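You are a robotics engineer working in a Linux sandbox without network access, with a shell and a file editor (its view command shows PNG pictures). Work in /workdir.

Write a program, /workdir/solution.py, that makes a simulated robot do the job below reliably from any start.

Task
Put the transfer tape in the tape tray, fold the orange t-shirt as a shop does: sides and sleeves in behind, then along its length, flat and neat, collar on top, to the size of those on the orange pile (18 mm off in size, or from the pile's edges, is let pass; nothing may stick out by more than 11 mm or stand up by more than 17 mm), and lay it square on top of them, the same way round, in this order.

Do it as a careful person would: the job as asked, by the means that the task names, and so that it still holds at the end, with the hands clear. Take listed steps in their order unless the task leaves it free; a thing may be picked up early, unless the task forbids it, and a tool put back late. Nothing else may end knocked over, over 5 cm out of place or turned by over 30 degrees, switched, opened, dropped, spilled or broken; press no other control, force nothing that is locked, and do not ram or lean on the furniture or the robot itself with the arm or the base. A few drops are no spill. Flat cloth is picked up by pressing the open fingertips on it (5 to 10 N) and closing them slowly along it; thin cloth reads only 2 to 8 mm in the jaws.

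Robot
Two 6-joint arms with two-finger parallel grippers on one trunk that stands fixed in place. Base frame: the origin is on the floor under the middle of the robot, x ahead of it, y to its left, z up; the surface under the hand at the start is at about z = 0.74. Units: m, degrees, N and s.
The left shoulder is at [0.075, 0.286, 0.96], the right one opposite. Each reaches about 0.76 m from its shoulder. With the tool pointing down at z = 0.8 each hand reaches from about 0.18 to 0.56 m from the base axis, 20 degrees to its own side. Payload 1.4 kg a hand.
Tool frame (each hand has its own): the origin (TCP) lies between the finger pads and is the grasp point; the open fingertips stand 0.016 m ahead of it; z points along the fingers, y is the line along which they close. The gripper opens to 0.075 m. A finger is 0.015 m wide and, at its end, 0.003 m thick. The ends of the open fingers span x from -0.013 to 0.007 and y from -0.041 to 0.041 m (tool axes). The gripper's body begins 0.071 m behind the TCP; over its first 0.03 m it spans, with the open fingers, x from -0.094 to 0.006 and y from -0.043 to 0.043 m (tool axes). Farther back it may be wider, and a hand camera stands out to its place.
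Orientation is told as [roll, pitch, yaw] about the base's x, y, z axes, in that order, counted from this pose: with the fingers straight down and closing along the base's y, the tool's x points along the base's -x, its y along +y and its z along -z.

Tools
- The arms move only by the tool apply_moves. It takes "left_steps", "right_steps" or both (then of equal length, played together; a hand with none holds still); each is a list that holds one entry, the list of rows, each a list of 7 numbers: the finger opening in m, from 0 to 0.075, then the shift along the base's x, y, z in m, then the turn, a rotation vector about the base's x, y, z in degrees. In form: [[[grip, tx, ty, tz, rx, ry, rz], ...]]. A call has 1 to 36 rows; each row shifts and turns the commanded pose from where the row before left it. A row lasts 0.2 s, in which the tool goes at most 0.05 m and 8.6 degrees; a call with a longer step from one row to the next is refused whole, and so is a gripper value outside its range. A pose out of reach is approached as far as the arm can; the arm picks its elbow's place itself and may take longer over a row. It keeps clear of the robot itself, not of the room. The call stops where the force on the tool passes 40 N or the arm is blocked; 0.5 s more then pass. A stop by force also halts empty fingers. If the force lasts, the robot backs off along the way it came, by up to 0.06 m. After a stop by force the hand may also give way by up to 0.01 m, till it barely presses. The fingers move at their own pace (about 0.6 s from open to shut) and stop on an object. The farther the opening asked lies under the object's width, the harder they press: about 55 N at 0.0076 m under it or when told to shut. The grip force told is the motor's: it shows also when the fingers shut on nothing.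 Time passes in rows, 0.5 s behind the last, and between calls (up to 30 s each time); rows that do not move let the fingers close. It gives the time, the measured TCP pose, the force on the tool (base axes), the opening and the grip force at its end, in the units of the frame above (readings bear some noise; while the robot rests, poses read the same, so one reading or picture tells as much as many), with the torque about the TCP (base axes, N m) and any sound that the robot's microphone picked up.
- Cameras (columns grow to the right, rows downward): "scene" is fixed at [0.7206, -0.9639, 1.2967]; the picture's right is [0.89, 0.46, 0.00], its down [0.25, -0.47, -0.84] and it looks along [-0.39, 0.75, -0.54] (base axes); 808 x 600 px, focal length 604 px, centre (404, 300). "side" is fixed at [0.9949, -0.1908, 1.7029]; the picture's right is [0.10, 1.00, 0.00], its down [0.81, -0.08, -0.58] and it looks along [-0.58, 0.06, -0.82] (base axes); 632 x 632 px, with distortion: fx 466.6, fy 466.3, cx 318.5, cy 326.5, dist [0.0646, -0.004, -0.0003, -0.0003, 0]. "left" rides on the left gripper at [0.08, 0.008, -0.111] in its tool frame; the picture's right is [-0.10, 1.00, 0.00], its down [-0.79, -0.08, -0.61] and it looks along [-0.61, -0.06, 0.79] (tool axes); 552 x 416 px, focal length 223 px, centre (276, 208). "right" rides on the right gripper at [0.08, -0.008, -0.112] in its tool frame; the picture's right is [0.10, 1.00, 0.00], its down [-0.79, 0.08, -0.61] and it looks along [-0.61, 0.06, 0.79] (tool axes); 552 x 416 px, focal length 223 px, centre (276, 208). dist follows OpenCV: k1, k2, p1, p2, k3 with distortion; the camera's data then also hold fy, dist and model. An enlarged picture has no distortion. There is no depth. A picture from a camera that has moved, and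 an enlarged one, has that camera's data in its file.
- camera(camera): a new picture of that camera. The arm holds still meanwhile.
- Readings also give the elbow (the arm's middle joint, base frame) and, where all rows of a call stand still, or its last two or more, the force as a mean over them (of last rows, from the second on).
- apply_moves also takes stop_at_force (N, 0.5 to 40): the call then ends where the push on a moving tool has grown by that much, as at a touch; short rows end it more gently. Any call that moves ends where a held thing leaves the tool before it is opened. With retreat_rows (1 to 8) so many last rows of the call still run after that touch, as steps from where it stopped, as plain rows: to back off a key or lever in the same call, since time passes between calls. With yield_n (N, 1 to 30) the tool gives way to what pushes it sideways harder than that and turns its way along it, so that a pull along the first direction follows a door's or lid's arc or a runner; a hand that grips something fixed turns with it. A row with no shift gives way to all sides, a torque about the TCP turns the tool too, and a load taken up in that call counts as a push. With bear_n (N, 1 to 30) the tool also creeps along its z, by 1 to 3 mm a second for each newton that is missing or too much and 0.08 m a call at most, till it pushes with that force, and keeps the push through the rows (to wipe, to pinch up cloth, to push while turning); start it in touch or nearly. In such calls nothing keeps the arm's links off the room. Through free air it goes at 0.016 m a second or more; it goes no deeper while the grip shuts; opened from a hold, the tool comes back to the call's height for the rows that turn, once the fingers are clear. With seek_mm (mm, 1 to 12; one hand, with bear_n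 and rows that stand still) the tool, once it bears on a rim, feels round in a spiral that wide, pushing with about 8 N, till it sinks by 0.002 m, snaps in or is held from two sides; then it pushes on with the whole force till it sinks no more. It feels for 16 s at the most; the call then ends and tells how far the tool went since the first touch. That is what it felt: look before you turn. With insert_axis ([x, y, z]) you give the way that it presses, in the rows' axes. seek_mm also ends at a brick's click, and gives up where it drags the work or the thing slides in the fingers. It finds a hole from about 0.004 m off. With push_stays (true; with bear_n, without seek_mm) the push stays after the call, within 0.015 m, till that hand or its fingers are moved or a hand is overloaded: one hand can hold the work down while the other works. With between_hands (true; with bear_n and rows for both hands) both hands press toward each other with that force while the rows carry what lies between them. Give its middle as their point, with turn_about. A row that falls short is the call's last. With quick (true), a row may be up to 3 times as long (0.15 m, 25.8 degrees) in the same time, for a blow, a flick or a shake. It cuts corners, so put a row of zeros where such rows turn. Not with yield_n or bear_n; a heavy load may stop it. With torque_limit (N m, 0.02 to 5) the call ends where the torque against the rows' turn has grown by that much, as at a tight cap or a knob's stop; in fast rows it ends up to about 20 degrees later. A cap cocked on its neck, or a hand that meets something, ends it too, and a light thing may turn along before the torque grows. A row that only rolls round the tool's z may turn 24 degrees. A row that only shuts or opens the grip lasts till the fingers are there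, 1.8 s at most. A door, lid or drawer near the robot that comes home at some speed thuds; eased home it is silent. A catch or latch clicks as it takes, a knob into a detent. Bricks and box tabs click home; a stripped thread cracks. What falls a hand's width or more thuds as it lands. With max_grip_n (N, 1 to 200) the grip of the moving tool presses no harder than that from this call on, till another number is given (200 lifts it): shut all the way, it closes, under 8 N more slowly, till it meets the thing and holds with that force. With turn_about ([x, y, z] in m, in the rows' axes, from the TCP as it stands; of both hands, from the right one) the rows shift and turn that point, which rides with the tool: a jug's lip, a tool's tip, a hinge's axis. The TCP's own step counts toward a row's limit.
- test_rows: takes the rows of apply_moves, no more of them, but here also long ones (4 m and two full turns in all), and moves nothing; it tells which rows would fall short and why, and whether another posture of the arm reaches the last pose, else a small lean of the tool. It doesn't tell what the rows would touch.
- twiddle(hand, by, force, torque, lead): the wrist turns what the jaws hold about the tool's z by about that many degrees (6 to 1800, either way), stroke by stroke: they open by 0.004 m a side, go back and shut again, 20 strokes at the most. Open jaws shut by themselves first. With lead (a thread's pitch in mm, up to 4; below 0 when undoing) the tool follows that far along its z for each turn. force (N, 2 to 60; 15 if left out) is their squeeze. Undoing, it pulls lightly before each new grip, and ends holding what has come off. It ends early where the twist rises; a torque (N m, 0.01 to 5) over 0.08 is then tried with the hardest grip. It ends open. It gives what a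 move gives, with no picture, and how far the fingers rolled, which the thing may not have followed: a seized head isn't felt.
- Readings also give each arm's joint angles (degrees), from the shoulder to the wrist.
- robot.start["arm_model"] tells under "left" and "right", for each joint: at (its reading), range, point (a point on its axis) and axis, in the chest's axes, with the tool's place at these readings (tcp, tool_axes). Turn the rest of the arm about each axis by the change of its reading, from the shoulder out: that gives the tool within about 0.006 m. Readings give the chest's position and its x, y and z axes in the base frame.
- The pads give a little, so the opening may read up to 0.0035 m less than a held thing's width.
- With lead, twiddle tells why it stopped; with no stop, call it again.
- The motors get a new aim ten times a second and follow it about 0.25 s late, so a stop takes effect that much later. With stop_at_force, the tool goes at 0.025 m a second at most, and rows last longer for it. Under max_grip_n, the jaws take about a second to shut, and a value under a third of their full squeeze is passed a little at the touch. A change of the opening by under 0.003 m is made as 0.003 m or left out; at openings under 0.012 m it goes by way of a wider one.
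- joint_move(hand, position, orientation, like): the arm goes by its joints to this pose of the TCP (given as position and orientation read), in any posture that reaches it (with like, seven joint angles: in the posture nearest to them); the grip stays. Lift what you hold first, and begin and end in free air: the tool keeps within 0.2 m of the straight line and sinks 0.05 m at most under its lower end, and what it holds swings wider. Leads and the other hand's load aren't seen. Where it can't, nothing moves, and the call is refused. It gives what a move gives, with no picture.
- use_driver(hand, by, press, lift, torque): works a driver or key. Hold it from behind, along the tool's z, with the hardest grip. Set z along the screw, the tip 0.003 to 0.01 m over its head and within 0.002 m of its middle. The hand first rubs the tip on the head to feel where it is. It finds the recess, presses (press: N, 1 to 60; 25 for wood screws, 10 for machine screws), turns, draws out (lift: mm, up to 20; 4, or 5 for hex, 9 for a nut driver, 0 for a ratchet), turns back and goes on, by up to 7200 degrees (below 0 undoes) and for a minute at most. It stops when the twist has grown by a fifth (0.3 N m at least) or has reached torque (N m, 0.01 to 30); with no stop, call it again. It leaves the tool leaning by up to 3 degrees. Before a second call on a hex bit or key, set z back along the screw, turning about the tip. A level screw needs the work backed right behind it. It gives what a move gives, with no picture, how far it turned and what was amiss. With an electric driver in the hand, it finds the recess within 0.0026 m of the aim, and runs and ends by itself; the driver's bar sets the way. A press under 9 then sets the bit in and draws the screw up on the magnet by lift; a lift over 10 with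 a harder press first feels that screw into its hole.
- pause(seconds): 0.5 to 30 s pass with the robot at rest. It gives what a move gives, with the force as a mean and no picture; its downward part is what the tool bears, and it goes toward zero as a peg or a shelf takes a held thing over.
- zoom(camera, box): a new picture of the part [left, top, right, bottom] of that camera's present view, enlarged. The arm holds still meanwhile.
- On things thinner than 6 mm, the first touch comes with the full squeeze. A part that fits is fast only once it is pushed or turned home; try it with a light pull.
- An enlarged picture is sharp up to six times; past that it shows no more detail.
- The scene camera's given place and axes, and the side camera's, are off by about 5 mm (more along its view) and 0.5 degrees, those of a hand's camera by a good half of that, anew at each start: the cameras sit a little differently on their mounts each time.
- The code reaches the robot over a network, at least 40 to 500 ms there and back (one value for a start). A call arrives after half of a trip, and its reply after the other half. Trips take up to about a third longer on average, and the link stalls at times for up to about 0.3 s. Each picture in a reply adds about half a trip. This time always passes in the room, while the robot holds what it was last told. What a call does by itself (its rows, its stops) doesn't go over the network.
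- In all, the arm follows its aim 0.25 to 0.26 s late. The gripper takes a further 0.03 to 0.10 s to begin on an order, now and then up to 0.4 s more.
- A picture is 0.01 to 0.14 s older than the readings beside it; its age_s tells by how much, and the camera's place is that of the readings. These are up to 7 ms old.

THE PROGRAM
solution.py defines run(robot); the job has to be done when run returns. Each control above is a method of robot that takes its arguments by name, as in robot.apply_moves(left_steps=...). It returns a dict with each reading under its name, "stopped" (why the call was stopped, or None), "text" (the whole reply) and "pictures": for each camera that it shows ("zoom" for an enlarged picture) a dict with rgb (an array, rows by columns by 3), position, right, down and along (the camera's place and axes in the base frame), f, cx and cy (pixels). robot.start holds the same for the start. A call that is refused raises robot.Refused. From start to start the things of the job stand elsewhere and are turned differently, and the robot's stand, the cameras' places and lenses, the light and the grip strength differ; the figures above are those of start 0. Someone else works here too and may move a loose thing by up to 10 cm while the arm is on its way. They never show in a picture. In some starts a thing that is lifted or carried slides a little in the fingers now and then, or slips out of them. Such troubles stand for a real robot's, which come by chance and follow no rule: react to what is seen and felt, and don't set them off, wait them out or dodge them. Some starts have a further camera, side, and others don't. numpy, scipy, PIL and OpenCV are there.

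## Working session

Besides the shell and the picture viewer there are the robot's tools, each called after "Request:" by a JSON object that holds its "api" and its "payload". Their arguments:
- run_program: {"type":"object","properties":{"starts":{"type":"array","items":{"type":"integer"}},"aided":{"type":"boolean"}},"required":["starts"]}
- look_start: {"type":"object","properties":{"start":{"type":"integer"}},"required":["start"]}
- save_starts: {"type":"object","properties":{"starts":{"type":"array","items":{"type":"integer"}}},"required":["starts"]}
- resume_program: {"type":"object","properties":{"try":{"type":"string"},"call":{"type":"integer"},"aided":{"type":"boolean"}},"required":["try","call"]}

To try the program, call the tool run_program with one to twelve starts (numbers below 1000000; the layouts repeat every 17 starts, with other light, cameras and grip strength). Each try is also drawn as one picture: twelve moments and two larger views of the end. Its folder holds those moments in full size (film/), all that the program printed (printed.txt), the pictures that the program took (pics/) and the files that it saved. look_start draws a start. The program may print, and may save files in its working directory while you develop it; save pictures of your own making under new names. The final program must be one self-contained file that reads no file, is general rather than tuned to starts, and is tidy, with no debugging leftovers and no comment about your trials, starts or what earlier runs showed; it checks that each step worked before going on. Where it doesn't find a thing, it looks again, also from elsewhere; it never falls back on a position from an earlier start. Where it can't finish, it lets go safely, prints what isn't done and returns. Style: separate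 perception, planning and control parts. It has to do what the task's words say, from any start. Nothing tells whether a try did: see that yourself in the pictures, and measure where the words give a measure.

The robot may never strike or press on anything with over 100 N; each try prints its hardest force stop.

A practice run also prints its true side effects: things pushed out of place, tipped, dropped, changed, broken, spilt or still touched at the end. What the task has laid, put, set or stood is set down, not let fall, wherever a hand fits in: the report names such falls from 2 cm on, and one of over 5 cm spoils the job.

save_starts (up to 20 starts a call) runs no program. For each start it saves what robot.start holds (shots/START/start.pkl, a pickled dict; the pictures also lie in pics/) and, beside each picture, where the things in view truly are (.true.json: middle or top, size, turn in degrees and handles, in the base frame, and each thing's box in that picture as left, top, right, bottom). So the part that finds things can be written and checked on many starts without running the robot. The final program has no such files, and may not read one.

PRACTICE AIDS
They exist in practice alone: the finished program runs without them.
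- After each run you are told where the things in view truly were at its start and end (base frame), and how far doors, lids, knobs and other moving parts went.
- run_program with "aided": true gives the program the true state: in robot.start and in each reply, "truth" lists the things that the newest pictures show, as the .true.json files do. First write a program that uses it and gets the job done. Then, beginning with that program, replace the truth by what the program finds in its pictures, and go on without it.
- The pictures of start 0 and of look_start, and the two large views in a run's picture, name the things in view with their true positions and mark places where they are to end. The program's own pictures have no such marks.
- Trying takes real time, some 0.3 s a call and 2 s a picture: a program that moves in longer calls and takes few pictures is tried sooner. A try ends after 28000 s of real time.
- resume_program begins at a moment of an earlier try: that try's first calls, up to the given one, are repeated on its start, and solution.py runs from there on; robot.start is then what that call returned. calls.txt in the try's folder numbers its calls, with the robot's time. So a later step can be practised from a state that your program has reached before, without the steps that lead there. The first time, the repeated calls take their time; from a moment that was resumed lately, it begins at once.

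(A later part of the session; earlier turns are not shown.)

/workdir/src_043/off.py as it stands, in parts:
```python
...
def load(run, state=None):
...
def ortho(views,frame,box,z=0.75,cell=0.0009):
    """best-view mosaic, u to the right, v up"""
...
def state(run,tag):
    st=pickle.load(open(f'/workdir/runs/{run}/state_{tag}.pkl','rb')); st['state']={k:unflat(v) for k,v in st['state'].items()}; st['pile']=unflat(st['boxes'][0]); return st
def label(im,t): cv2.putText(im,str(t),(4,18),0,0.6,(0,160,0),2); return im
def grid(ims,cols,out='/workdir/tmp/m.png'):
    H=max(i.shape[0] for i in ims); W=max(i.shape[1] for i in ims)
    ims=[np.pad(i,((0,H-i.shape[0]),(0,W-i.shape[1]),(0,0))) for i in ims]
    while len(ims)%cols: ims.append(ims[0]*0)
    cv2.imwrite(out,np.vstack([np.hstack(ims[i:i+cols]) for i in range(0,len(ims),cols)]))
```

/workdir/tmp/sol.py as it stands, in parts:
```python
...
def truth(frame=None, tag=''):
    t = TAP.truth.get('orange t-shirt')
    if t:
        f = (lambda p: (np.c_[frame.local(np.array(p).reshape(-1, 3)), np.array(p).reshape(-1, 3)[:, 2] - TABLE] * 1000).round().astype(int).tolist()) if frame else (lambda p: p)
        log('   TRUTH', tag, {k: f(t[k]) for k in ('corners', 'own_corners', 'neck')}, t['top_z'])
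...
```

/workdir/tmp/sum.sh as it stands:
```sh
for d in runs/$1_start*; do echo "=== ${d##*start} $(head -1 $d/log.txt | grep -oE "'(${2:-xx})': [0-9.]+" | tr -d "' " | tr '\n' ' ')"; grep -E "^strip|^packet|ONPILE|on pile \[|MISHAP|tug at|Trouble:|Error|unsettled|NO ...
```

Request:
{"api": "run_program", "payload": {"starts": [362,363,364,365,366,367,368,369,370,371,372,373], "aided": true}}

```text
start 362: the program ran to its end; ended at 605 s after 391 calls; force stops 0; side effects: none; picture: runs/044_start362/film.png
truly, at the start (base frame, m): transfer tape middle [0.646, -0.336, 0.75], turned 9.0 degrees; tape tray top [0.5, 0.45, 0.744], turned -90.0 degrees; orange t-shirt middle [0.438, 0.077, 0.742], its own corners (two of the hem, then the upper outer ends) [[0.689, -0.117, 0.742], [0.706, 0.247, 0.743], [0.324, 0.357, 0.743], [0.298, -0.191, 0.743]], the middle of its top edge [0.214, 0.088, 0.742], 100% lying open; folded orange t-shirt middle [0.312, -0.408, 0.771], turned -77.0 degrees; folded orange t-shirt middle [0.315, -0.409, 0.75], turned -80.0 degrees; tape tray middle [0.5, 0.45, 0.754], turned -90.0 degrees
truly, at the end (base frame, m): transfer tape middle [0.496, 0.447, 0.754], turned 109.0 degrees; tape tray top [0.5, 0.45, 0.744], turned -90.0 degrees; orange t-shirt middle [0.304, -0.407, 0.793], its own corners (two of the hem, then the upper outer ends) [[0.429, -0.342, 0.797], [0.428, -0.404, 0.792], [0.303, -0.354, 0.792], [0.321, -0.462, 0.795]], the middle of its top edge [0.415, -0.391, 0.79], 27% lying open; folded orange t-shirt middle [0.313, -0.408, 0.771], turned -77.0 degrees; folded orange t-shirt middle [0.315, -0.409, 0.75], turned -80.0 degrees; tape tray middle [0.5, 0.45, 0.754], turned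 -90.0 degrees

start 363: the program ran to its end; ended at 470 s after 282 calls; force stops 0; side effects: none; picture: runs/044_start363/film.png
truly, at the start (base frame, m): transfer tape middle [0.664, -0.461, 0.75], turned -137.0 degrees; tape tray top [0.55, 0.3, 0.744], turned -90.0 degrees; orange t-shirt middle [0.412, -0.116, 0.742], its own corners (two of the hem, then the upper outer ends) [[0.684, -0.28, 0.742], [0.658, 0.084, 0.743], [0.266, 0.149, 0.742], [0.305, -0.398, 0.743]], the middle of its top edge [0.188, -0.131, 0.742], 100% lying open; folded orange t-shirt middle [0.391, -0.541, 0.771], turned -69.0 degrees; folded orange t-shirt middle [0.394, -0.545, 0.75], turned -72.0 degrees; tape tray middle [0.55, 0.3, 0.754], turned -90.0 degrees
truly, at the end (base frame, m): transfer tape middle [0.542, 0.299, 0.754], turned -44.0 degrees; orange t-shirt middle [0.376, -0.548, 0.792], its own corners (two of the hem, then the upper outer ends) [[0.498, -0.476, 0.787], [0.515, -0.531, 0.796], [0.35, -0.534, 0.788], [0.406, -0.597, 0.795]], the middle of its top edge [0.469, -0.514, 0.787], 29% lying open; folded orange t-shirt middle [0.391, -0.541, 0.771], turned -69.0 degrees; folded orange t-shirt middle [0.394, -0.545, 0.75], turned -72.0 degrees; tape tray middle [0.55, 0.3, 0.754], turned -90.0 degrees

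start 364: the program ran to its end; ended at 372 s after 264 calls; force stops 0; side effects: none; picture: runs/044_start364/film.png
truly, at the start (base frame, m): transfer tape middle [0.439, -0.358, 0.75], turned -157.0 degrees; tape tray top [0.5, 0.3, 0.744], turned -90.0 degrees; orange t-shirt middle [0.418, -0.103, 0.742], its own corners (two of the hem, then the upper outer ends) [[0.674, -0.29, 0.742], [0.681, 0.074, 0.743], [0.297, 0.174, 0.743], [0.286, -0.375, 0.743]], the middle of its top edge [0.194, -0.099, 0.742], 100% lying open; tape tray middle [0.5, 0.3, 0.754], turned -90.0 degrees; folded orange t-shirt middle [0.32, -0.545, 0.771], turned -82.0 degrees; folded orange t-shirt middle [0.322, -0.548, 0.75], turned -85.0 degrees
truly, at the end (base frame, m): transfer tape middle [0.496, 0.298, 0.754], turned -73.0 degrees; tape tray top [0.5, 0.3, 0.744], turned -90.0 degrees; orange t-shirt middle [0.306, -0.549, 0.792], its own corners (two of the hem, then the upper outer ends) [[0.433, -0.499, 0.794], [0.446, -0.565, 0.793], [0.288, -0.524, 0.787], [0.316, -0.594, 0.795]], the middle of its top edge [0.412, -0.557, 0.789], 30% lying open; folded orange t-shirt middle [0.32, -0.545, 0.771], turned -83.0 degrees; tape tray middle [0.5, 0.3, 0.754], turned -90.0 degrees; folded orange t-shirt middle [0.322, -0.548, 0.75], turned -85.0 degrees

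start 365: the program ran to its end; ended at 608 s after 395 calls; force stops 0; side effects: none; picture: runs/044_start365/film.png
truly, at the start (base frame, m): transfer tape middle [0.534, -0.359, 0.75], turned -86.0 degrees; tape tray top [0.55, 0.5, 0.744], turned -90.0 degrees; orange t-shirt middle [0.475, 0.08, 0.742], its own corners (two of the hem, then the upper outer ends) [[0.741, -0.094, 0.742], [0.728, 0.27, 0.743], [0.339, 0.35, 0.743], [0.357, -0.199, 0.743]], the middle of its top edge [0.251, 0.072, 0.742], 100% lying open; folded orange t-shirt middle [0.322, -0.356, 0.771], turned -84.0 degrees; folded orange t-shirt middle [0.324, -0.36, 0.75], turned -86.0 degrees
truly, at the end (base frame, m): transfer tape middle [0.545, 0.499, 0.754], turned 28.0 degrees; tape tray top [0.55, 0.5, 0.744], turned -90.0 degrees; orange t-shirt middle [0.302, -0.371, 0.793], its own corners (two of the hem, then the upper outer ends) [[0.439, -0.316, 0.797], [0.437, -0.385, 0.795], [0.297, -0.428, 0.791], [0.26, -0.379, 0.787]], the middle of its top edge [0.408, -0.391, 0.791], 29% lying open; folded orange t-shirt middle [0.322, -0.356, 0.771], turned -84.0 degrees; folded orange t-shirt middle [0.324, -0.36, 0.75], turned -86.0 degrees; tape tray middle [0.55, 0.5, 0.754], turned -90.0 degrees
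truly, parts that move: blue mailer tuck flap turns from 90 (shut) to 0 (open) degrees: -0 at the start, -0 to -0 on the way, -0 at the end

start 366: the program ran to its end; ended at 411 s after 279 calls; force stops 0; side effects: none; picture: runs/044_start366/film.png
truly, at the start (base frame, m): transfer tape middle [0.56, -0.242, 0.75], turned 8.0 degrees; tape tray top [0.5, 0.5, 0.744], turned -90.0 degrees; orange t-shirt middle [0.417, 0.114, 0.742], its own corners (two of the hem, then the upper outer ends) [[0.688, -0.051, 0.742], [0.665, 0.313, 0.743], [0.273, 0.38, 0.743], [0.308, -0.167, 0.743]], the middle of its top edge [0.193, 0.1, 0.742], 100% lying open; folded orange t-shirt middle [0.347, -0.329, 0.771], turned -95.0 degrees; folded orange t-shirt middle [0.344, -0.342, 0.75], turned -98.0 degrees; tape tray middle [0.5, 0.5, 0.754], turned -90.0 degrees
truly, at the end (base frame, m): transfer tape middle [0.499, 0.498, 0.754], turned 102.0 degrees; tape tray top [0.5, 0.5, 0.744], turned -90.0 degrees; orange t-shirt middle [0.328, -0.332, 0.793], its own corners (two of the hem, then the upper outer ends) [[0.454, -0.311, 0.797], [0.446, -0.366, 0.793], [0.33, -0.291, 0.79], [0.336, -0.394, 0.795]], the middle of its top edge [0.441, -0.343, 0.788], 26% lying open; folded orange t-shirt middle [0.347, -0.329, 0.771], turned -95.0 degrees; folded orange t-shirt middle [0.344, -0.342, 0.75], turned -98.0 degrees; tape tray middle [0.5, 0.5, 0.754], turned -90.0 degrees
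truly, parts that move: blue mailer tuck flap turns from 90 (shut) to 0 (open) degrees: -0 at the start, -0 to -0 on the way, -0 at the end

start 367: the program ran to its end; ended at 422 s after 295 calls; force stops 0; side effects: none; picture: runs/044_start367/film.png
truly, at the start (base frame, m): transfer tape middle [0.537, -0.424, 0.75], turned -27.0 degrees; tape tray top [0.5, 0.4, 0.744], turned -90.0 degrees; orange t-shirt middle [0.416, 0.002, 0.742], its own corners (two of the hem, then the upper outer ends) [[0.653, -0.209, 0.742], [0.695, 0.153, 0.743], [0.322, 0.289, 0.743], [0.259, -0.256, 0.743]], the middle of its top edge [0.194, 0.028, 0.742], 100% lying open; folded orange t-shirt middle [0.291, -0.441, 0.771], turned -93.0 degrees; folded orange t-shirt middle [0.289, -0.453, 0.75], turned -96.0 degrees; tape tray middle [0.5, 0.4, 0.754], turned -90.0 degrees
truly, at the end (base frame, m): transfer tape middle [0.496, 0.4, 0.754], turned 78.0 degrees; tape tray top [0.5, 0.4, 0.744], turned -90.0 degrees; orange t-shirt middle [0.28, -0.444, 0.792], its own corners (two of the hem, then the upper outer ends) [[0.417, -0.42, 0.795], [0.412, -0.491, 0.793], [0.259, -0.429, 0.786], [0.294, -0.491, 0.795]], the middle of its top edge [0.384, -0.454, 0.787], 28% lying open; folded orange t-shirt middle [0.291, -0.441, 0.771], turned -94.0 degrees; folded orange t-shirt middle [0.288, -0.453, 0.75], turned -96.0 degrees; tape tray middle [0.5, 0.4, 0.754], turned -90.0 degrees
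truly, parts that move: blue mailer tuck flap turns from 90 (shut) to 0 (open) degrees: -0 at the start, -0 to -0 on the way, -0 at the end

start 368: the program ran to its end; ended at 550 s after 403 calls; force stops 0; side effects: camp tee is still touched; picture: runs/044_start368/film.png
truly, at the start (base frame, m): transfer tape middle [0.533, -0.294, 0.75], turned 25.0 degrees; tape tray top [0.5, 0.5, 0.744], turned -90.0 degrees; orange t-shirt middle [0.422, 0.114, 0.742], its own corners (two of the hem, then the upper outer ends) [[0.7, -0.04, 0.742], [0.661, 0.323, 0.743], [0.267, 0.373, 0.743], [0.325, -0.172, 0.743]], the middle of its top edge [0.199, 0.09, 0.742], 100% lying open; folded orange t-shirt middle [0.288, -0.376, 0.771], turned -90.0 degrees; folded orange t-shirt middle [0.285, -0.384, 0.75], turned -92.0 degrees
truly, at the end (base frame, m): transfer tape middle [0.498, 0.501, 0.754], turned 129.0 degrees; tape tray top [0.5, 0.5, 0.744], turned -90.0 degrees; orange t-shirt middle [0.27, -0.437, 0.792], its own corners (two of the hem, then the upper outer ends) [[0.388, -0.397, 0.798], [0.332, -0.422, 0.793], [0.306, -0.448, 0.8], [0.315, -0.466, 0.807]], the middle of its top edge [0.372, -0.383, 0.795], 23% lying open; folded orange t-shirt middle [0.288, -0.376, 0.771], turned -90.0 degrees; folded orange t-shirt middle [0.285, -0.384, 0.75], turned -92.0 degrees; tape tray middle [0.5, 0.5, 0.754], turned -90.0 degrees

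start 369: the program ran to its end; ended at 495 s after 322 calls; force stops 0; side effects: none; picture: runs/044_start369/film.png
truly, at the start (base frame, m): transfer tape middle [0.655, -0.387, 0.75], turned 60.0 degrees; tape tray top [0.55, 0.35, 0.744], turned -90.0 degrees; orange t-shirt middle [0.466, -0.048, 0.742], its own corners (two of the hem, then the upper outer ends) [[0.723, -0.234, 0.742], [0.728, 0.13, 0.743], [0.344, 0.228, 0.743], [0.335, -0.32, 0.743]], the middle of its top edge [0.242, -0.044, 0.742], 100% lying open; folded orange t-shirt middle [0.41, -0.479, 0.771], turned -91.0 degrees; folded orange t-shirt middle [0.408, -0.489, 0.75], turned -93.0 degrees; tape tray middle [0.55, 0.35, 0.754], turned -90.0 degrees
truly, at the end (base frame, m): transfer tape middle [0.546, 0.345, 0.754], turned 140.0 degrees; tape tray top [0.55, 0.35, 0.744], turned -90.0 degrees; orange t-shirt middle [0.383, -0.483, 0.792], its own corners (two of the hem, then the upper outer ends) [[0.516, -0.445, 0.79], [0.509, -0.519, 0.792], [0.372, -0.455, 0.786], [0.389, -0.532, 0.797]], the middle of its top edge [0.494, -0.504, 0.796], 29% lying open; folded orange t-shirt middle [0.41, -0.48, 0.771], turned -91.0 degrees; folded orange t-shirt middle [0.408, -0.489, 0.75], turned -93.0 degrees; tape tray middle [0.55, 0.35, 0.754], turned -90.0 degrees

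start 370: the program ran to its end; ended at 477 s after 325 calls; force stops 0; side effects: none; picture: runs/044_start370/film.png
truly, at the start (base frame, m): transfer tape middle [0.59, -0.311, 0.75], turned -2.0 degrees; tape tray top [0.55, 0.35, 0.744], turned -90.0 degrees; orange t-shirt middle [0.43, -0.042, 0.742], its own corners (two of the hem, then the upper outer ends) [[0.7, -0.209, 0.742], [0.679, 0.155, 0.743], [0.288, 0.225, 0.743], [0.319, -0.323, 0.743]], the middle of its top edge [0.206, -0.054, 0.742], 100% lying open; folded orange t-shirt middle [0.406, -0.517, 0.771], turned -87.0 degrees; folded orange t-shirt middle [0.405, -0.524, 0.75], turned -90.0 degrees; tape tray middle [0.55, 0.35, 0.754], turned -90.0 degrees
truly, at the end (base frame, m): transfer tape middle [0.547, 0.35, 0.754], turned 84.0 degrees; tape tray top [0.55, 0.35, 0.744], turned -90.0 degrees; orange t-shirt middle [0.389, -0.524, 0.793], its own corners (two of the hem, then the upper outer ends) [[0.516, -0.483, 0.799], [0.52, -0.542, 0.795], [0.375, -0.495, 0.789], [0.402, -0.576, 0.8]], the middle of its top edge [0.496, -0.536, 0.792], 28% lying open; folded orange t-shirt middle [0.406, -0.517, 0.771], turned -87.0 degrees; folded orange t-shirt middle [0.405, -0.524, 0.75], turned -90.0 degrees; tape tray middle [0.55, 0.35, 0.754], turned -90.0 degrees

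start 371: the program ran to its end; ended at 586 s after 397 calls; force stops 0; side effects: none; picture: runs/044_start371/film.png
truly, at the start (base frame, m): transfer tape middle [0.665, -0.256, 0.75], turned 87.0 degrees; tape tray top [0.5, 0.5, 0.744], turned -90.0 degrees; orange t-shirt middle [0.412, 0.091, 0.742], its own corners (two of the hem, then the upper outer ends) [[0.681, -0.076, 0.742], [0.661, 0.288, 0.743], [0.27, 0.358, 0.743], [0.301, -0.19, 0.743]], the middle of its top edge [0.188, 0.079, 0.742], 100% lying open; folded orange t-shirt middle [0.313, -0.324, 0.771], turned -67.0 degrees; folded orange t-shirt middle [0.315, -0.329, 0.75], turned -70.0 degrees; tape tray middle [0.5, 0.5, 0.754], turned -90.0 degrees
truly, at the end (base frame, m): transfer tape middle [0.49, 0.497, 0.754], turned -175.0 degrees; tape tray top [0.5, 0.5, 0.744], turned -90.0 degrees; orange t-shirt middle [0.34, -0.322, 0.792], its own corners (two of the hem, then the upper outer ends) [[0.413, -0.337, 0.789], [0.431, -0.42, 0.758], [0.3, -0.366, 0.788], [0.363, -0.287, 0.791]], the middle of its top edge [0.432, -0.25, 0.742], 29% lying open; folded orange t-shirt middle [0.311, -0.325, 0.771], turned -69.0 degrees; folded orange t-shirt middle [0.315, -0.329, 0.75], turned -71.0 degrees; tape tray middle [0.5, 0.5, 0.754], turned -90.0 degrees

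start 372: the program ran to its end; ended at 493 s after 331 calls; force stops 0; side effects: none; picture: runs/044_start372/film.png
truly, at the start (base frame, m): transfer tape middle [0.636, -0.384, 0.75], turned 175.0 degrees; tape tray top [0.55, 0.35, 0.744], turned -90.0 degrees; orange t-shirt middle [0.456, -0.03, 0.742], its own corners (two of the hem, then the upper outer ends) [[0.703, -0.228, 0.742], [0.727, 0.136, 0.743], [0.347, 0.253, 0.742], [0.312, -0.295, 0.743]], the middle of its top edge [0.232, -0.015, 0.742], 100% lying open; folded orange t-shirt middle [0.402, -0.482, 0.771], turned -102.0 degrees; folded orange t-shirt middle [0.399, -0.494, 0.75], turned -104.0 degrees; tape tray middle [0.55, 0.35, 0.754], turned -90.0 degrees
truly, at the end (base frame, m): transfer tape middle [0.541, 0.35, 0.754], turned -92.0 degrees; tape tray top [0.55, 0.35, 0.744], turned -90.0 degrees; orange t-shirt middle [0.384, -0.481, 0.792], its own corners (two of the hem, then the upper outer ends) [[0.525, -0.476, 0.8], [0.511, -0.549, 0.794], [0.379, -0.464, 0.786], [0.377, -0.523, 0.795]], the middle of its top edge [0.486, -0.501, 0.787], 29% lying open; folded orange t-shirt middle [0.402, -0.482, 0.771], turned -102.0 degrees; folded orange t-shirt middle [0.399, -0.494, 0.75], turned -104.0 degrees; tape tray middle [0.55, 0.35, 0.754], turned -90.0 degrees
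truly, parts that move: blue mailer tuck flap turns from 90 (shut) to 0 (open) degrees: -0 at the start, -0 to -0 on the way, -0 at the end

start 373: the program ran to its end; ended at 608 s after 391 calls; force stops 0; side effects: none; picture: runs/044_start373/film.png
truly, at the start (base frame, m): transfer tape middle [0.552, -0.37, 0.75], turned -41.0 degrees; tape tray top [0.5, 0.35, 0.744], turned -90.0 degrees; orange t-shirt middle [0.429, -0.032, 0.742], its own corners (two of the hem, then the upper outer ends) [[0.687, -0.217, 0.742], [0.69, 0.148, 0.743], [0.305, 0.244, 0.743], [0.3, -0.305, 0.743]], the middle of its top edge [0.205, -0.03, 0.742], 100% lying open; folded orange t-shirt middle [0.287, -0.458, 0.771], turned -101.0 degrees; folded orange t-shirt middle [0.283, -0.471, 0.75], turned -104.0 degrees; tape tray middle [0.5, 0.35, 0.754], turned -90.0 degrees
truly, at the end (base frame, m): transfer tape middle [0.496, 0.348, 0.754], turned 49.0 degrees; tape tray top [0.5, 0.35, 0.744], turned -90.0 degrees; orange t-shirt middle [0.288, -0.467, 0.792], its own corners (two of the hem, then the upper outer ends) [[0.414, -0.478, 0.778], [0.391, -0.548, 0.787], [0.289, -0.441, 0.789], [0.308, -0.513, 0.794]], the middle of its top edge [0.396, -0.495, 0.788], 27% lying open; folded orange t-shirt middle [0.277, -0.459, 0.771], turned -99.0 degrees; folded orange t-shirt middle [0.279, -0.472, 0.75], turned -102.0 degrees; tape tray middle [0.5, 0.35, 0.754], turned -90.0 degrees
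```

```bash
cd /workdir; bash tmp/sum.sh 044 "xx"
```

```text
=== 362 
S0.2001|S0.1984|P[0.2486 0.2173]t-0.0|P[0.2487 0.2186]t-0.0|on pile [ 8.1 -3.1 -0.5 9.1]
   mid [9, -6] -1.1 ADCB [[-108, -103], [119, -107], [128, 93], [-105, 94]] neck [111, -13] 0.814
tug0 [[-15, -4], [0, 0], [5, 10], [0, 0]]|on pile [-17.3 -20.1 -5.5 31.6]
   mid [-7, -14] -3.5 ADCB [[-129, -106], [100, -119], [117, 80], [-116, 90]] neck [93, -30] 0.814
tug2 [[0, -1], [0, 0], [12, 28], [0, 0]]|on pile [15.2 9.5 1.9 18.7]
   mid [15, 6] 1.1 ADCB [[-100, -96], [130, -87], [134, 109], [-102, 100]] neck [116, -2] 0.814
tug0 [[-18, -6], [0, 0], [0, 0], [0, 0]]|on pile [-13.8 -11. -4. 21.3]
   mid [-4, -5] -1.6 ADCB [[-122, -100], [105, -106], [119, 93], [-118, 94]] neck [94, -21] 0.815
tug2 [[1, -2], [1, 0], [8, 18], [0, 0]]|on pile [10.8 13.5 1. 15.4]
   mid [11, 9] 0.5 ADCB [[-103, -91], [123, -89], [129, 112], [-106, 105]] neck [109, -3] 0.815
tug0 [[-14, -10], [1, -3], [0, 0], [0, 0]]|on pile [-11. -8.2 -3.5 17.6]
   mid [-2, -4] -1.5 ADCB [[-116, -101], [104, -107], [119, 95], [-116, 96]] neck [94, -20] 0.818
tug2 [[1, -3], [1, 0], [6, 14], [0, 0]]|on pile [ 6.2 9.1 0.7 10.6]
   mid [6, 6] 0.1 ADCB [[-106, -94], [116, -94], [124, 108], [-111, 103]] neck [103, -6] 0.817
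=== 363 
S0.1988|S0.1967|P[0.2473 0.2131]t0.6|P[0.2442 0.2161]t-2.5|on pile [12.6 -7.2 -2.6 17.4]
   mid [12, -3] -2.3 ADCB [[-109, -100], [124, -106], [134, 91], [-99, 101]] neck [94, -23] 0.821
tug3 [[0, 0], [0, 0], [0, 0], [-17, 3]]|on pile [ 2.7 -1.2 0.1 2.9]
   mid [3, 2] 0.8 ADCB [[-113, -100], [123, -95], [123, 103], [-120, 102]] neck [82, -3] 0.823
=== 364 
S0.2063|S0.1978|P[0.248 0.2233]t-0.7|P[0.2471 0.2212]t1.1|on pile [ 5.2 4.1 -0.5 6.1]
   mid [5, 4] 2.8 ADCB [[-111, -107], [127, -90], [119, 112], [-115, 100]] neck [90, -23] 0.815
=== 365 
S0.1987|S0.1959|P[0.2391 0.2219]t-1.7|P[0.2386 0.2237]t-0.4|on pile [ 7.4 -7.4 -2. 11.5]
   mid [7, -5] 1.1 ADCB [[-113, -107], [127, -102], [121, 99], [-108, 90]] neck [101, -25] 0.82
tug2 [[-17, -6], [0, 0], [7, 18], [0, 0]]|on pile [20.1 8.1 4. 27.6]
   mid [16, 6] 3.0 ADCB [[-98, -98], [138, -88], [128, 115], [-102, 95]] neck [114, -11] 0.82
tug0 [[-26, -1], [0, 0], [0, 0], [0, 0]]|on pile [ -8.7 -13.8 -4.4 22.9]
   mid [-5, -9] -2.1 ADCB [[-132, -106], [109, -113], [116, 91], [-114, 92]] neck [85, -38] 0.82
tug2 [[-1, -3], [0, 0], [9, 19], [0, 0]]|on pile [14.8 3.2 -0.2 15.2]
   mid [10, 5] 0.4 ADCB [[-112, -97], [129, -96], [127, 111], [-103, 100]] neck [103, -21] 0.82
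tug0 [[-19, -8], [0, 0], [3, 6], [0, 0]]|on pile [ -7.5 -12.4 -3.7 20.2]
   mid [-5, -7] -1.0 ADCB [[-130, -106], [110, -109], [116, 96], [-117, 92]] neck [82, -40] 0.82
tug2 [[-2, -2], [0, 0], [8, 18], [0, 0]]|on pile [12.7 1.2 -3.9 20.1]
   mid [13, 3] -1.3 ADCB [[-114, -95], [129, -95], [135, 100], [-100, 102]] neck [102, -25] 0.82
tug0 [[-17, -16], [0, 0], [6, 13], [0, 0]]|on pile [ -7.3 -15.4 -2.1 19.7]
   mid [-4, -8] 0.5 ADCB [[-129, -110], [116, -106], [117, 97], [-118, 85]] neck [82, -44] 0.82
<run_path>.Trouble: the shirt does not come to lie square
=== 366 
S0.1985|S0.1965|P[0.2327 0.2135]t0.8|P[0.2305 0.2016]t2.0|on pile [-5.4 1. 2.5 9.9]
   mid [-6, -1] 2.1 ADCB [[-111, -103], [107, -94], [104, 101], [-122, 93]] neck [95, -6] 0.815
tug1 [[-2, 1], [2, -4], [4, 1], [0, 0]]
=== 367 
 unsettled [ 4.1 -1.9 4.3]|S0.2066|S0.1992| MISHAP the cloth cannot be pinched up|S0.2049|P[0.2419 0.2231]t2.8|P[0.2445 0.22 ]t3.6|on pile [0.7 1.5 1.5 4.7]
   mid [7, -2] 1.6 ADCB [[-111, -110], [126, -99], [123, 105], [-111, 95]] neck [94, -6] 0.815
=== 368 
S0.1554|S0.1569|P[0.2545 0.198 ]t3.4|P[0.2432 0.1887]t2.7| NOTE 258 ['stopped in row 3 (right hand): the held thing left the tool; the commanded pose is now the measured one']| STOPPED 258 stopped in row 3 (right hand): the held thing left the tool; the commanded pose is now the measured one|on pile [ 5.8 -13.9 -10.9 37.4]
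   mid [23, -14] -10.1 ADCB [[-89, -78], [93, -110], [158, 57], [-70, 76]] neck [107, -22] 0.827
tug2 [[-29, -25], [0, 0], [27, 35], [0, 0]]|on pile [21.2 8.5 -8.7 38.2]
   mid [32, -7] -5.6 ADCB [[-71, -75], [114, -87], [154, 59], [-68, 77]] neck [132, 3] 0.842
tug0 [[-21, -29], [0, 0], [8, 8], [0, 0]]|on pile [ 5.7 -9.3 -20.6 56.2]
   mid [7, -32] -4.8 ADCB [[-103, -106], [89, -115], [140, 43], [-100, 50]] neck [100, -25] 0.827
tug0 [[21, -39], [0, 0], [8, 7], [0, 0]]|on pile [ -4.8 -57.5 15.4 91.6]
   mid [15, -50] 9.2 ADCB [[-65, -145], [110, -116], [126, 59], [-110, 2]] neck [97, -31] 0.824
tug3 [[0, 0], [0, 0], [22, 31], [-11, 55]]| N344 right the arm would meet the robot| N345 right the arm would meet the robot| N346 right the arm would meet the robot| unsettled [-2. 0.8 37.8]| N347 right the arm would meet the robot| N348 right the arm would meet the robot| N349 right the arm would meet the robot| unsettled [-2. 0.8 59.8]| MISHAP a hand does not get to its place|on pile [ -5.1 -56.3 15.1 89.6]
   mid [15, -50] 9.2 ADCB [[-65, -145], [110, -116], [126, 59], [-110, 2]] neck [97, -31] 0.824
tug2 [[-49, 15], [0, 0], [37, 51], [0, 0]]|on pile [ 15.5 -6.2 -14.2 44.3]
   mid [24, -12] 20.7 ADCB [[-48, -125], [142, -48], [98, 105], [-96, 21]] neck [124, 8] 0.842
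tug0 [[-36, -37], [0, 0], [24, 35], [0, 0]]|on pile [-19.1 -59.1 20.6 106. ]
   mid [-18, -53] 19.6 ADCB [[-76, -152], [91, -118], [41, 80], [-127, -21]] neck [84, -7] 0.827
<run_path>.Trouble: the shirt does not come to lie square
=== 369 
S0.2071|S0.2052|P[0.2393 0.2272]t-2.2|P[0.2402 0.2175]t3.9|on pile [ 2. 5.1 3.9 13.2]
   mid [0, 7] 5.0 ADCB [[-109, -107], [122, -86], [107, 125], [-121, 97]] neck [98, -8] 0.814
tug0 [[-11, 4], [3, -5], [0, 0], [0, 0]]|on pile [-7.6 2.3 -1.5 10.4]
   mid [-12, 2] 0.5 ADCB [[-128, -102], [102, -101], [105, 113], [-125, 100]] neck [83, -23] 0.814
tug1 [[0, 0], [8, -1], [1, 1], [0, 0]]| MISHAP the cloth cannot be pinched up|on pile [-7.7 1.5 -1. 9.6]
   mid [-11, 3] 0.7 ADCB [[-128, -103], [102, -99], [105, 113], [-124, 100]] neck [84, -23] 0.814
=== 370 
S0.2023|S0.2007| MISHAP the cloth cannot be pinched up|S0.2032|P[0.2393 0.2219]t-0.8|P[0.2393 0.2118]t0.7|on pile [-3.7 9. 6.7 23.4]
   mid [-6, 12] 7.4 ADCB [[-113, -103], [123, -68], [99, 124], [-131, 93]] neck [89, 1] 0.814
tug0 [[-15, 7], [8, -12], [0, 0], [0, 0]]|on pile [-12.6 6.4 2.2 16.6]
   mid [-14, 8] 2.8 ADCB [[-127, -98], [106, -82], [99, 113], [-132, 101]] neck [74, -17] 0.816
tug1 [[0, 0], [7, -11], [3, 0], [0, 0]]|on pile [ 2.3 -0.5 0.8 3.8]
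   mid [-2, 1] 1.1 ADCB [[-118, -100], [116, -95], [114, 102], [-121, 96]] neck [89, -24] 0.816
=== 371 
 MISHAP the cloth cannot be pinched up|S0.1993|S0.1962|P[0.2441 0.2194]t-2.1|P[0.2411 0.2246]t0.8|on pile [12.3 -8.4 -8.4 28.7]
   mid [23, -7] -3.8 ADCB [[-91, -98], [124, -112], [141, 84], [-82, 99]] neck [125, -33] 0.815
tug0 [[-29, -24], [0, 0], [18, 33], [0, 0]]|on pile [-42.1 -45.4 -8.5 63.7]
   mid [-13, -32] -8.2 ADCB [[-131, -114], [70, -146], [117, 56], [-108, 74]] neck [95, -63] 0.814
tug2 [[-2, 2], [0, 0], [35, 57], [0, 0]]|on pile [22.3 18. -2.1 26.2]
   mid [15, -15] -2.0 ADCB [[-81, -114], [92, -128], [131, 103], [-82, 77]] neck [125, -1] 0.847
tug0 [[-15, -24], [0, 0], [0, 0], [0, 0]]|on pile [-34. -54.1 4.1 62.6]
   mid [-1, -36] -2.8 ADCB [[-94, -136], [69, -150], [120, 80], [-100, 60]] neck [115, -27] 0.837
tug2 [[-24, 11], [0, 0], [45, 53], [0, 0]]|<run_path>.Trouble: the shirt on the pile has lost its shape
=== 372 
S0.2074|S0.2022|P[0.2396 0.226 ]t-0.8|P[0.2379 0.2208]t2.7| unsettled [ 6.5 -4.3 2.9]|on pile [ 10.2 -22. -8.1 39.4]
   mid [19, -13] -7.8 ADCB [[-113, -95], [120, -120], [144, 66], [-75, 95]] neck [111, -46] 0.815
tug3 [[0, 0], [0, 0], [7, 12], [-30, 3]]|on pile [ 0.8 -9.1 -3.3 15.9]
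   mid [0, -8] -3.4 ADCB [[-123, -96], [116, -118], [124, 84], [-118, 98]] neck [86, -20] 0.813
tug3 [[0, 0], [0, 0], [4, 8], [-10, 0]]|on pile [-6.4 -9. -1.2 11.5]
   mid [-10, -6] -1.4 ADCB [[-129, -97], [112, -113], [110, 89], [-132, 96]] neck [73, -9] 0.817
tug2 [[0, 0], [0, 0], [5, 10], [-1, 2]]|on pile [ 2.5 -0.8 0.2 2.9]
   mid [-1, 3] -0.0 ADCB [[-120, -92], [122, -105], [115, 106], [-122, 102]] neck [86, -1] 0.815
=== 373 
S0.2076|S0.2026|P[0.2448 0.2206]t-1.5|P[0.2437 0.2193]t1.4| unsettled [ 4.9 -1.9 3. ]|on pile [ 4.6 -16.9 -5.2 27.9]
   mid [17, -10] -4.2 ADCB [[-108, -99], [124, -114], [139, 81], [-89, 95]] neck [111, -31] 0.816
tug2 [[-22, -9], [0, 0], [14, 32], [0, 0]]| MISHAP the cloth cannot be pinched up|on pile [ -0.4 -19.2 -3.9 27.4]
   mid [18, -9] -4.1 ADCB [[-106, -100], [124, -114], [138, 83], [-86, 97]] neck [113, -30] 0.816
tug2 [[-10, -2], [0, 0], [10, 23], [0, 0]]| MISHAP the cloth cannot be pinched up|on pile [ -2.4 -20.1 -3.1 26.7]
   mid [18, -8] -3.9 ADCB [[-103, -98], [125, -114], [134, 84], [-83, 97]] neck [117, -30] 0.816
tug2 [[-3, 2], [0, 0], [8, 14], [0, 0]]|on pile [ 5.4 -10.3 0.9 12.2]
   mid [23, -8] -4.6 ADCB [[-94, -94], [124, -115], [135, 82], [-75, 96]] neck [127, -15] 0.827
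tug0 [[-10, 6], [0, 0], [3, 6], [0, 0]]|on pile [ 2.7 -14.8 -5.2 25.9]
   mid [18, -6] -7.1 ADCB [[-108, -83], [121, -117], [137, 79], [-76, 98]] neck [121, -24] 0.818
tug2 [[-8, -7], [0, 0], [8, 17], [0, 0]]|on pile [ 9. -2.3 4.7 18.2]
   mid [23, -4] -2.7 ADCB [[-88, -99], [122, -117], [129, 102], [-72, 100]] neck [129, -5] 0.824
tug0 [[-15, 12], [0, 0], [0, 0], [0, 0]]|on pile [ 1.8 -8.3 -3.7 16. ]
   mid [19, -3] -6.9 ADCB [[-105, -81], [118, -120], [134, 88], [-73, 101]] neck [123, -17] 0.82
```

```bash
cd /workdir; python3 tmp/u2.py 044 362 365 368 371 373 369
```

```text
(no output)
```

View /workdir/tmp/m.png

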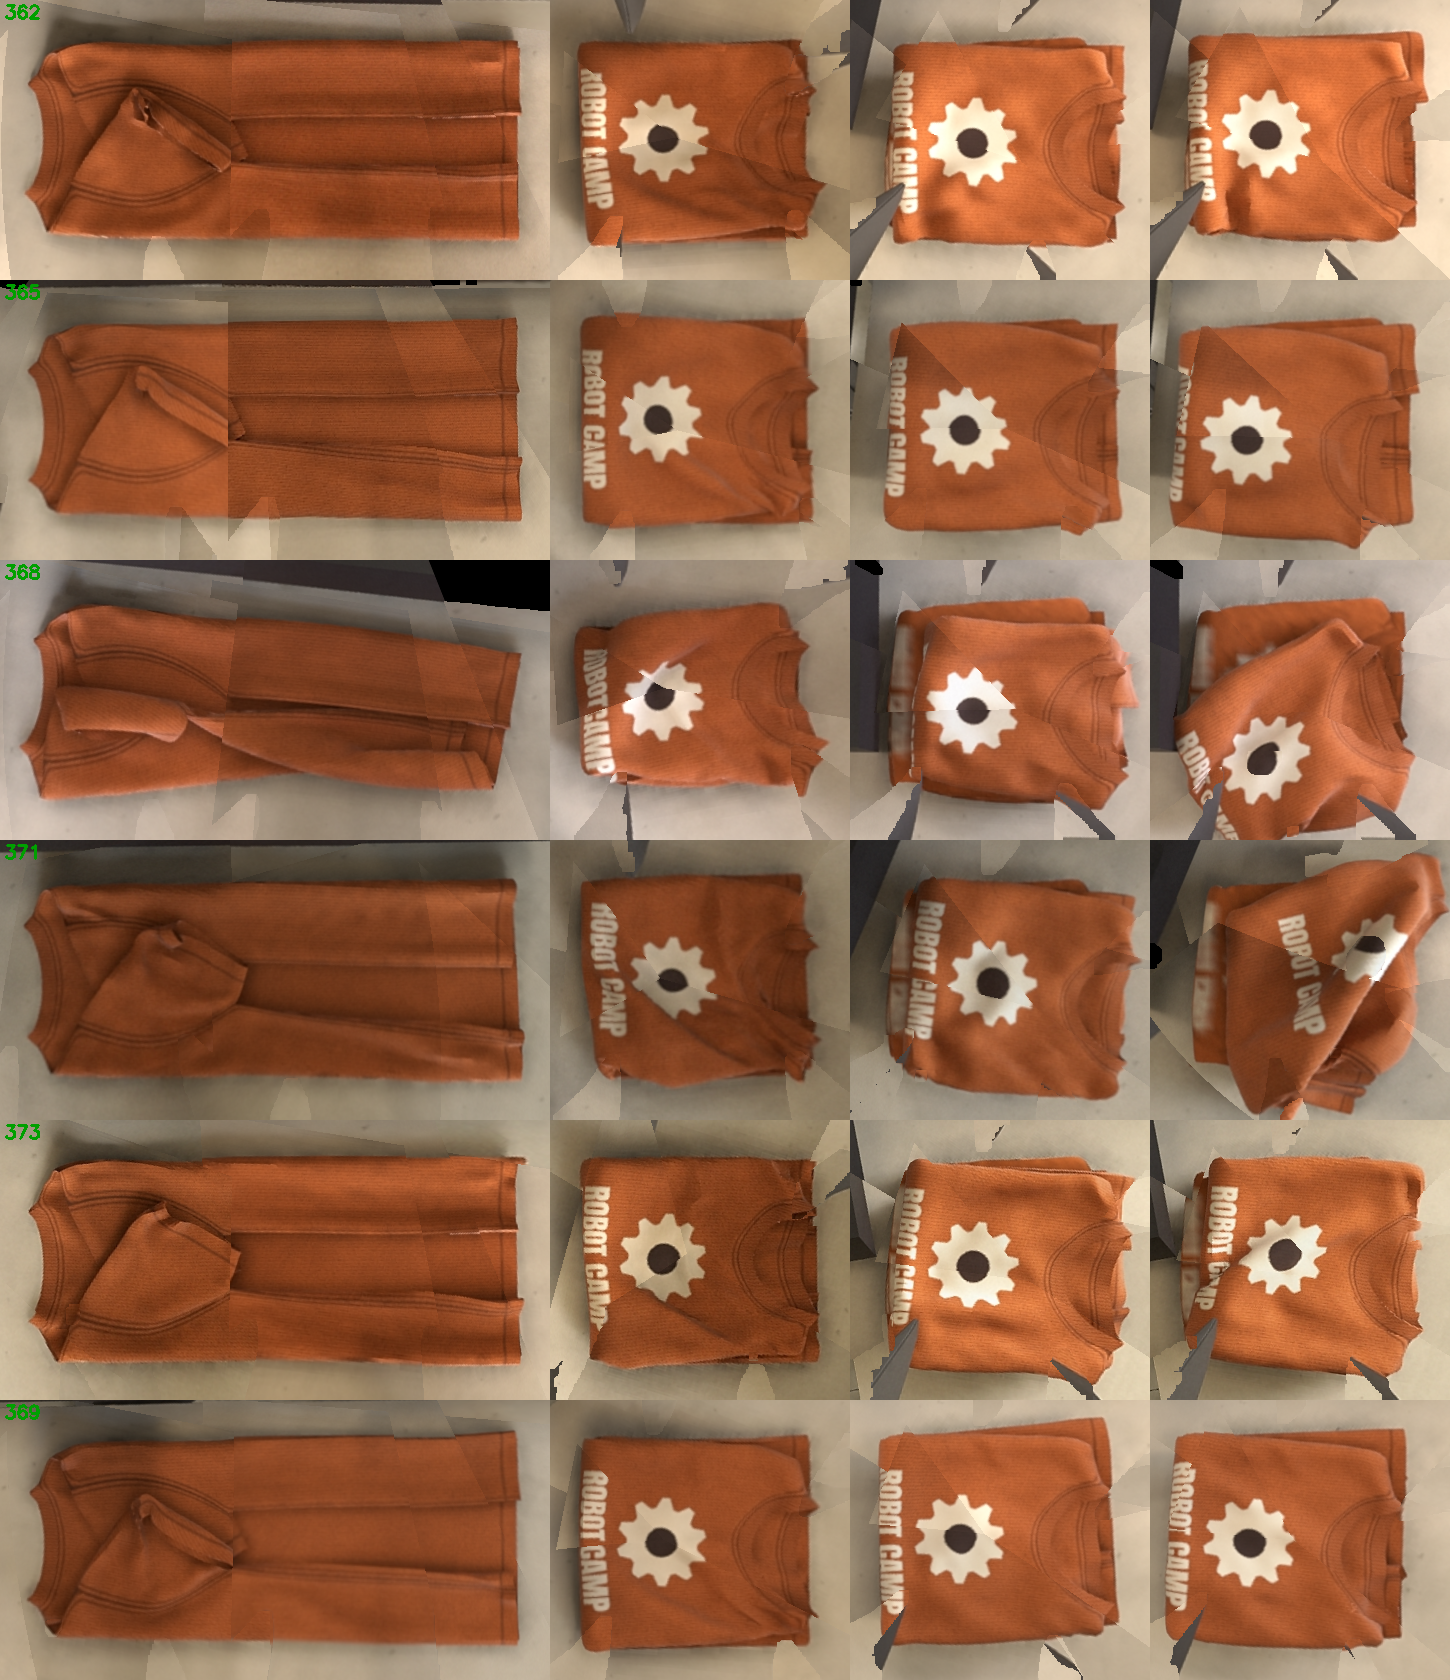

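```bash
cd /workdir; awk '/CHECKPOINT put_tape/{f=1} /^strip/{print; exit} f' runs/044_start368/log.txt | cut -c1-250; cat > tmp/v2.py <<'E'
import sys; sys.path.insert(0,'/workdir/src')
from off import *
run=sys.argv[1]; arms,views=load(run); a=state(run,'fold_first_side'); b=state(run,'fold_second_side')
vs=[v for v in views if a['calls']<v.call<b['calls']]; print([(v.call,v.hand) for v in vs])
F=a['state']['shirt']
grid([label(ortho(vs[:4],F,(-0.06,0.55,-0.36,0.16),0.745),'before')]+[label(v.rgb[:,:,::-1].copy(),v.call) for v in vs[4:]],3)
E
python3 tmp/v2.py 044_start368
```

```text
== CHECKPOINT put_tape_away call 99 t=124 rt=144
   plan 0.02 [ 2.  4.  0.  9. 15.  0.]
   lies_at 22 2626
   over [-1.   0.2  7.7] [-1.4 -1.5  7.9]
   bear [-0.5  0.3  1.7] [-0.8 -1.1 -1.7]
   slid [ 9.2 -0.1  0.7] [ 1.1 -3.5  1.9]
   seen [ 0.4204 -0.2126  0.742 ] 94.99999999999999 0.858935
slid to [ 0.4111 -0.1169  0.742 ] 94.99999999999999 off [-0.0005  0.0047  0.    ] -0.5410846983365474
   plan 0.10 [ 7. 50.  3. 14. 53.  3.]
   lies_at 0 3693
   over [-1.3 -0.2  8.3] [ 0.4 -0.1  9.1]
   bear [ 0.3 -0.5  0.4] [-0.  -0.1 -0.4]
   shut [1.4 0.4 0.3] [ 3.1 -0.7 -0.6] [0.0029, 0.0031]
   lift [-2.2  1.1  7.3] [-2.3 -2.6  4.3] [0.0029, 0.0031]
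   carried [ 1.3 -4.1 -7.5] [ 0.6  5.8 -6.6] [0.0029, 0.0029]
   carried [ 5.6  0.1 12.4] [ 5.2  0.2 14.1] [0.0029, 0.0029]
== CHECKPOINT fold_first_side call 140 t=182 rt=368
   seen [ 0.27   -0.2175  0.742 ] 90.0 0.9150389
flipped [ 0.2722 -0.216   0.742 ] 89.49955715916823 near [0.    0.095] 90.47876188195013 hem [ 0.4816 -0.1833] sleeve [ 0.1001 -0.2815]
   sleeve yaw 0
   plan 0.04 [ 0.  0.  0. 14.  3.  1.]
   lies_at 22 2716
   over [ 0.9 -0.4  9.6] [-1.   0.5  6.1]
   bear [ 1.8 -0.   0.2] [1.9 1.5 1.9]
   shut [-0.   1.   0.3] [4.2 2.4 2.1] [0.0025, 0.002]
   lift [-3.   1.4 10.9] [-3.7  1.5  8.3] [0.0025, 0.0016]
   carried [4.3 0.7 4.7] [ 4.2 -0.   5.4] [0.0025, 0.0016]
== CHECKPOINT fold_second_side call 165 t=217 rt=564
   seen [ 0.282  -0.2135  0.742 ] 90.47876188195013 0.6926521
   taper -11.6
strip [ 0.2884 -0.2114  0.742 ] 95.81152429648657 width 0.1554 {'left': array([0.0087, 0.0786]), 'right': array([-0.0046, -0.0777])}
[(143, 'left'), (144, 'right'), (147, 'left'), (148, 'right'), (151, 'left'), (152, 'right')]
```

View /workdir/tmp/m.png

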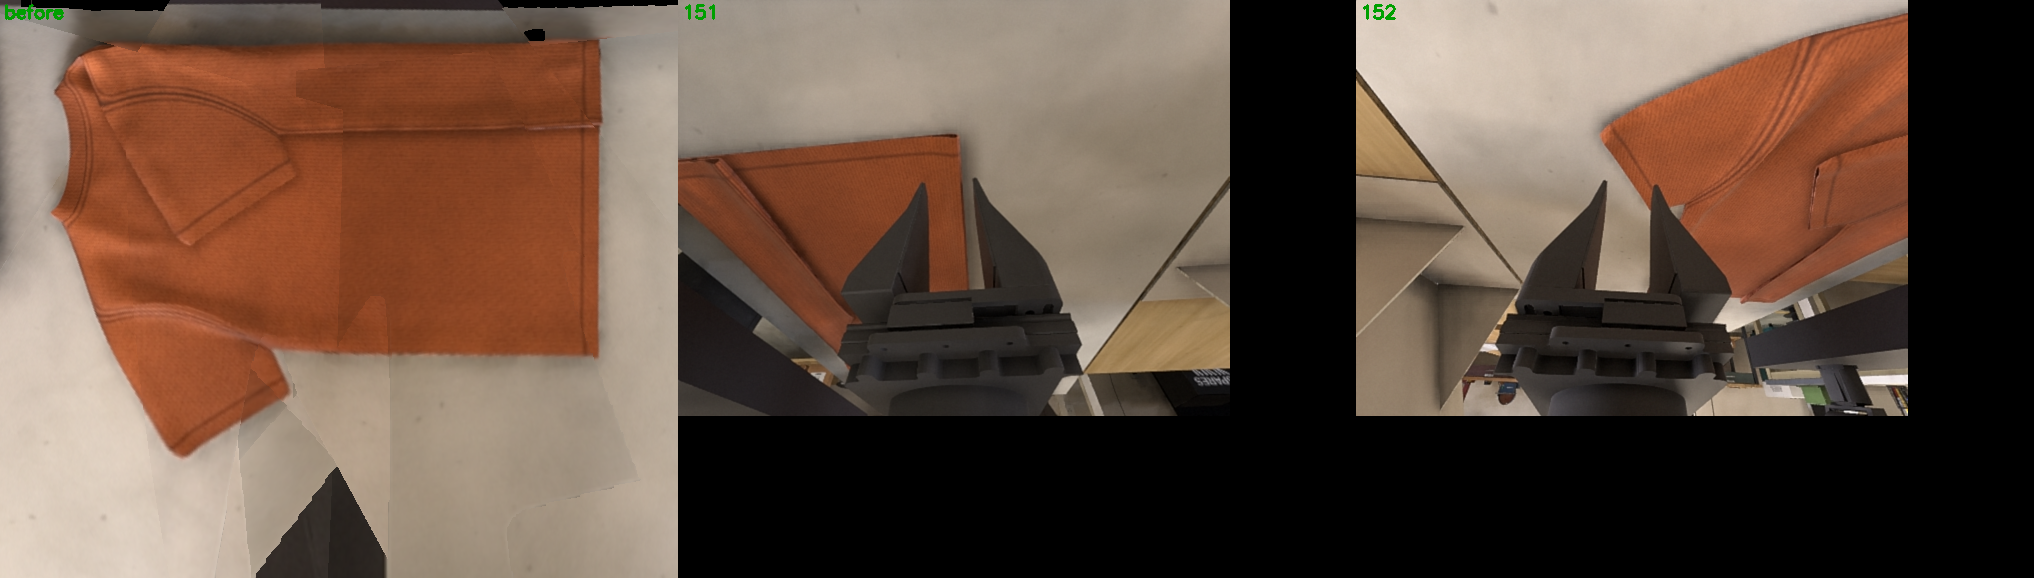

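```bash
cd /workdir; sed -n '153,170p' runs/044_start368/calls.txt | cut -c1-200; ls runs/044_start368/film; cat > tmp/v2.py <<'E'
import sys; sys.path.insert(0,'/workdir/src')
from off import *
run=sys.argv[1]; arms,views=load(run); b=state(run,'fold_second_side')
vs=[v for v in views if b['calls']<v.call][:4]
print([(v.call,v.hand,v.truth['orange t-shirt']['top_z']) for v in vs])
grid([label(v.rgb[:,:,::-1].copy(),v.call) for v in vs],2)
E
python3 tmp/v2.py 044_start368
```

```text
153 196.7 s apply_moves
154 197.6 s apply_moves
155 198.6 s apply_moves
156 199.5 s apply_moves
157 200.3 s apply_moves
158 202.2 s apply_moves
159 208.4 s apply_moves
160 209.5 s apply_moves
161 213.1 s apply_moves
162 214.0 s apply_moves
163 215.0 s apply_moves
164 216.4 s apply_moves
165 217.4 s apply_moves
166 220.7 s apply_moves
167 221.9 s pause
168 222.0 s camera
169 222.2 s camera
170 224.7 s apply_moves
00_0s.png
01_22s.png
02_51s.png
03_82s.png
04_106s.png
05_136s.png
06_175s.png
07_221s.png
08_278s.png
09_367s.png
10_460s.png
11_550s.png
[(168, 'left', 0.778), (169, 'right', 0.778), (172, 'left', 0.778), (173, 'right', 0.778)]
```

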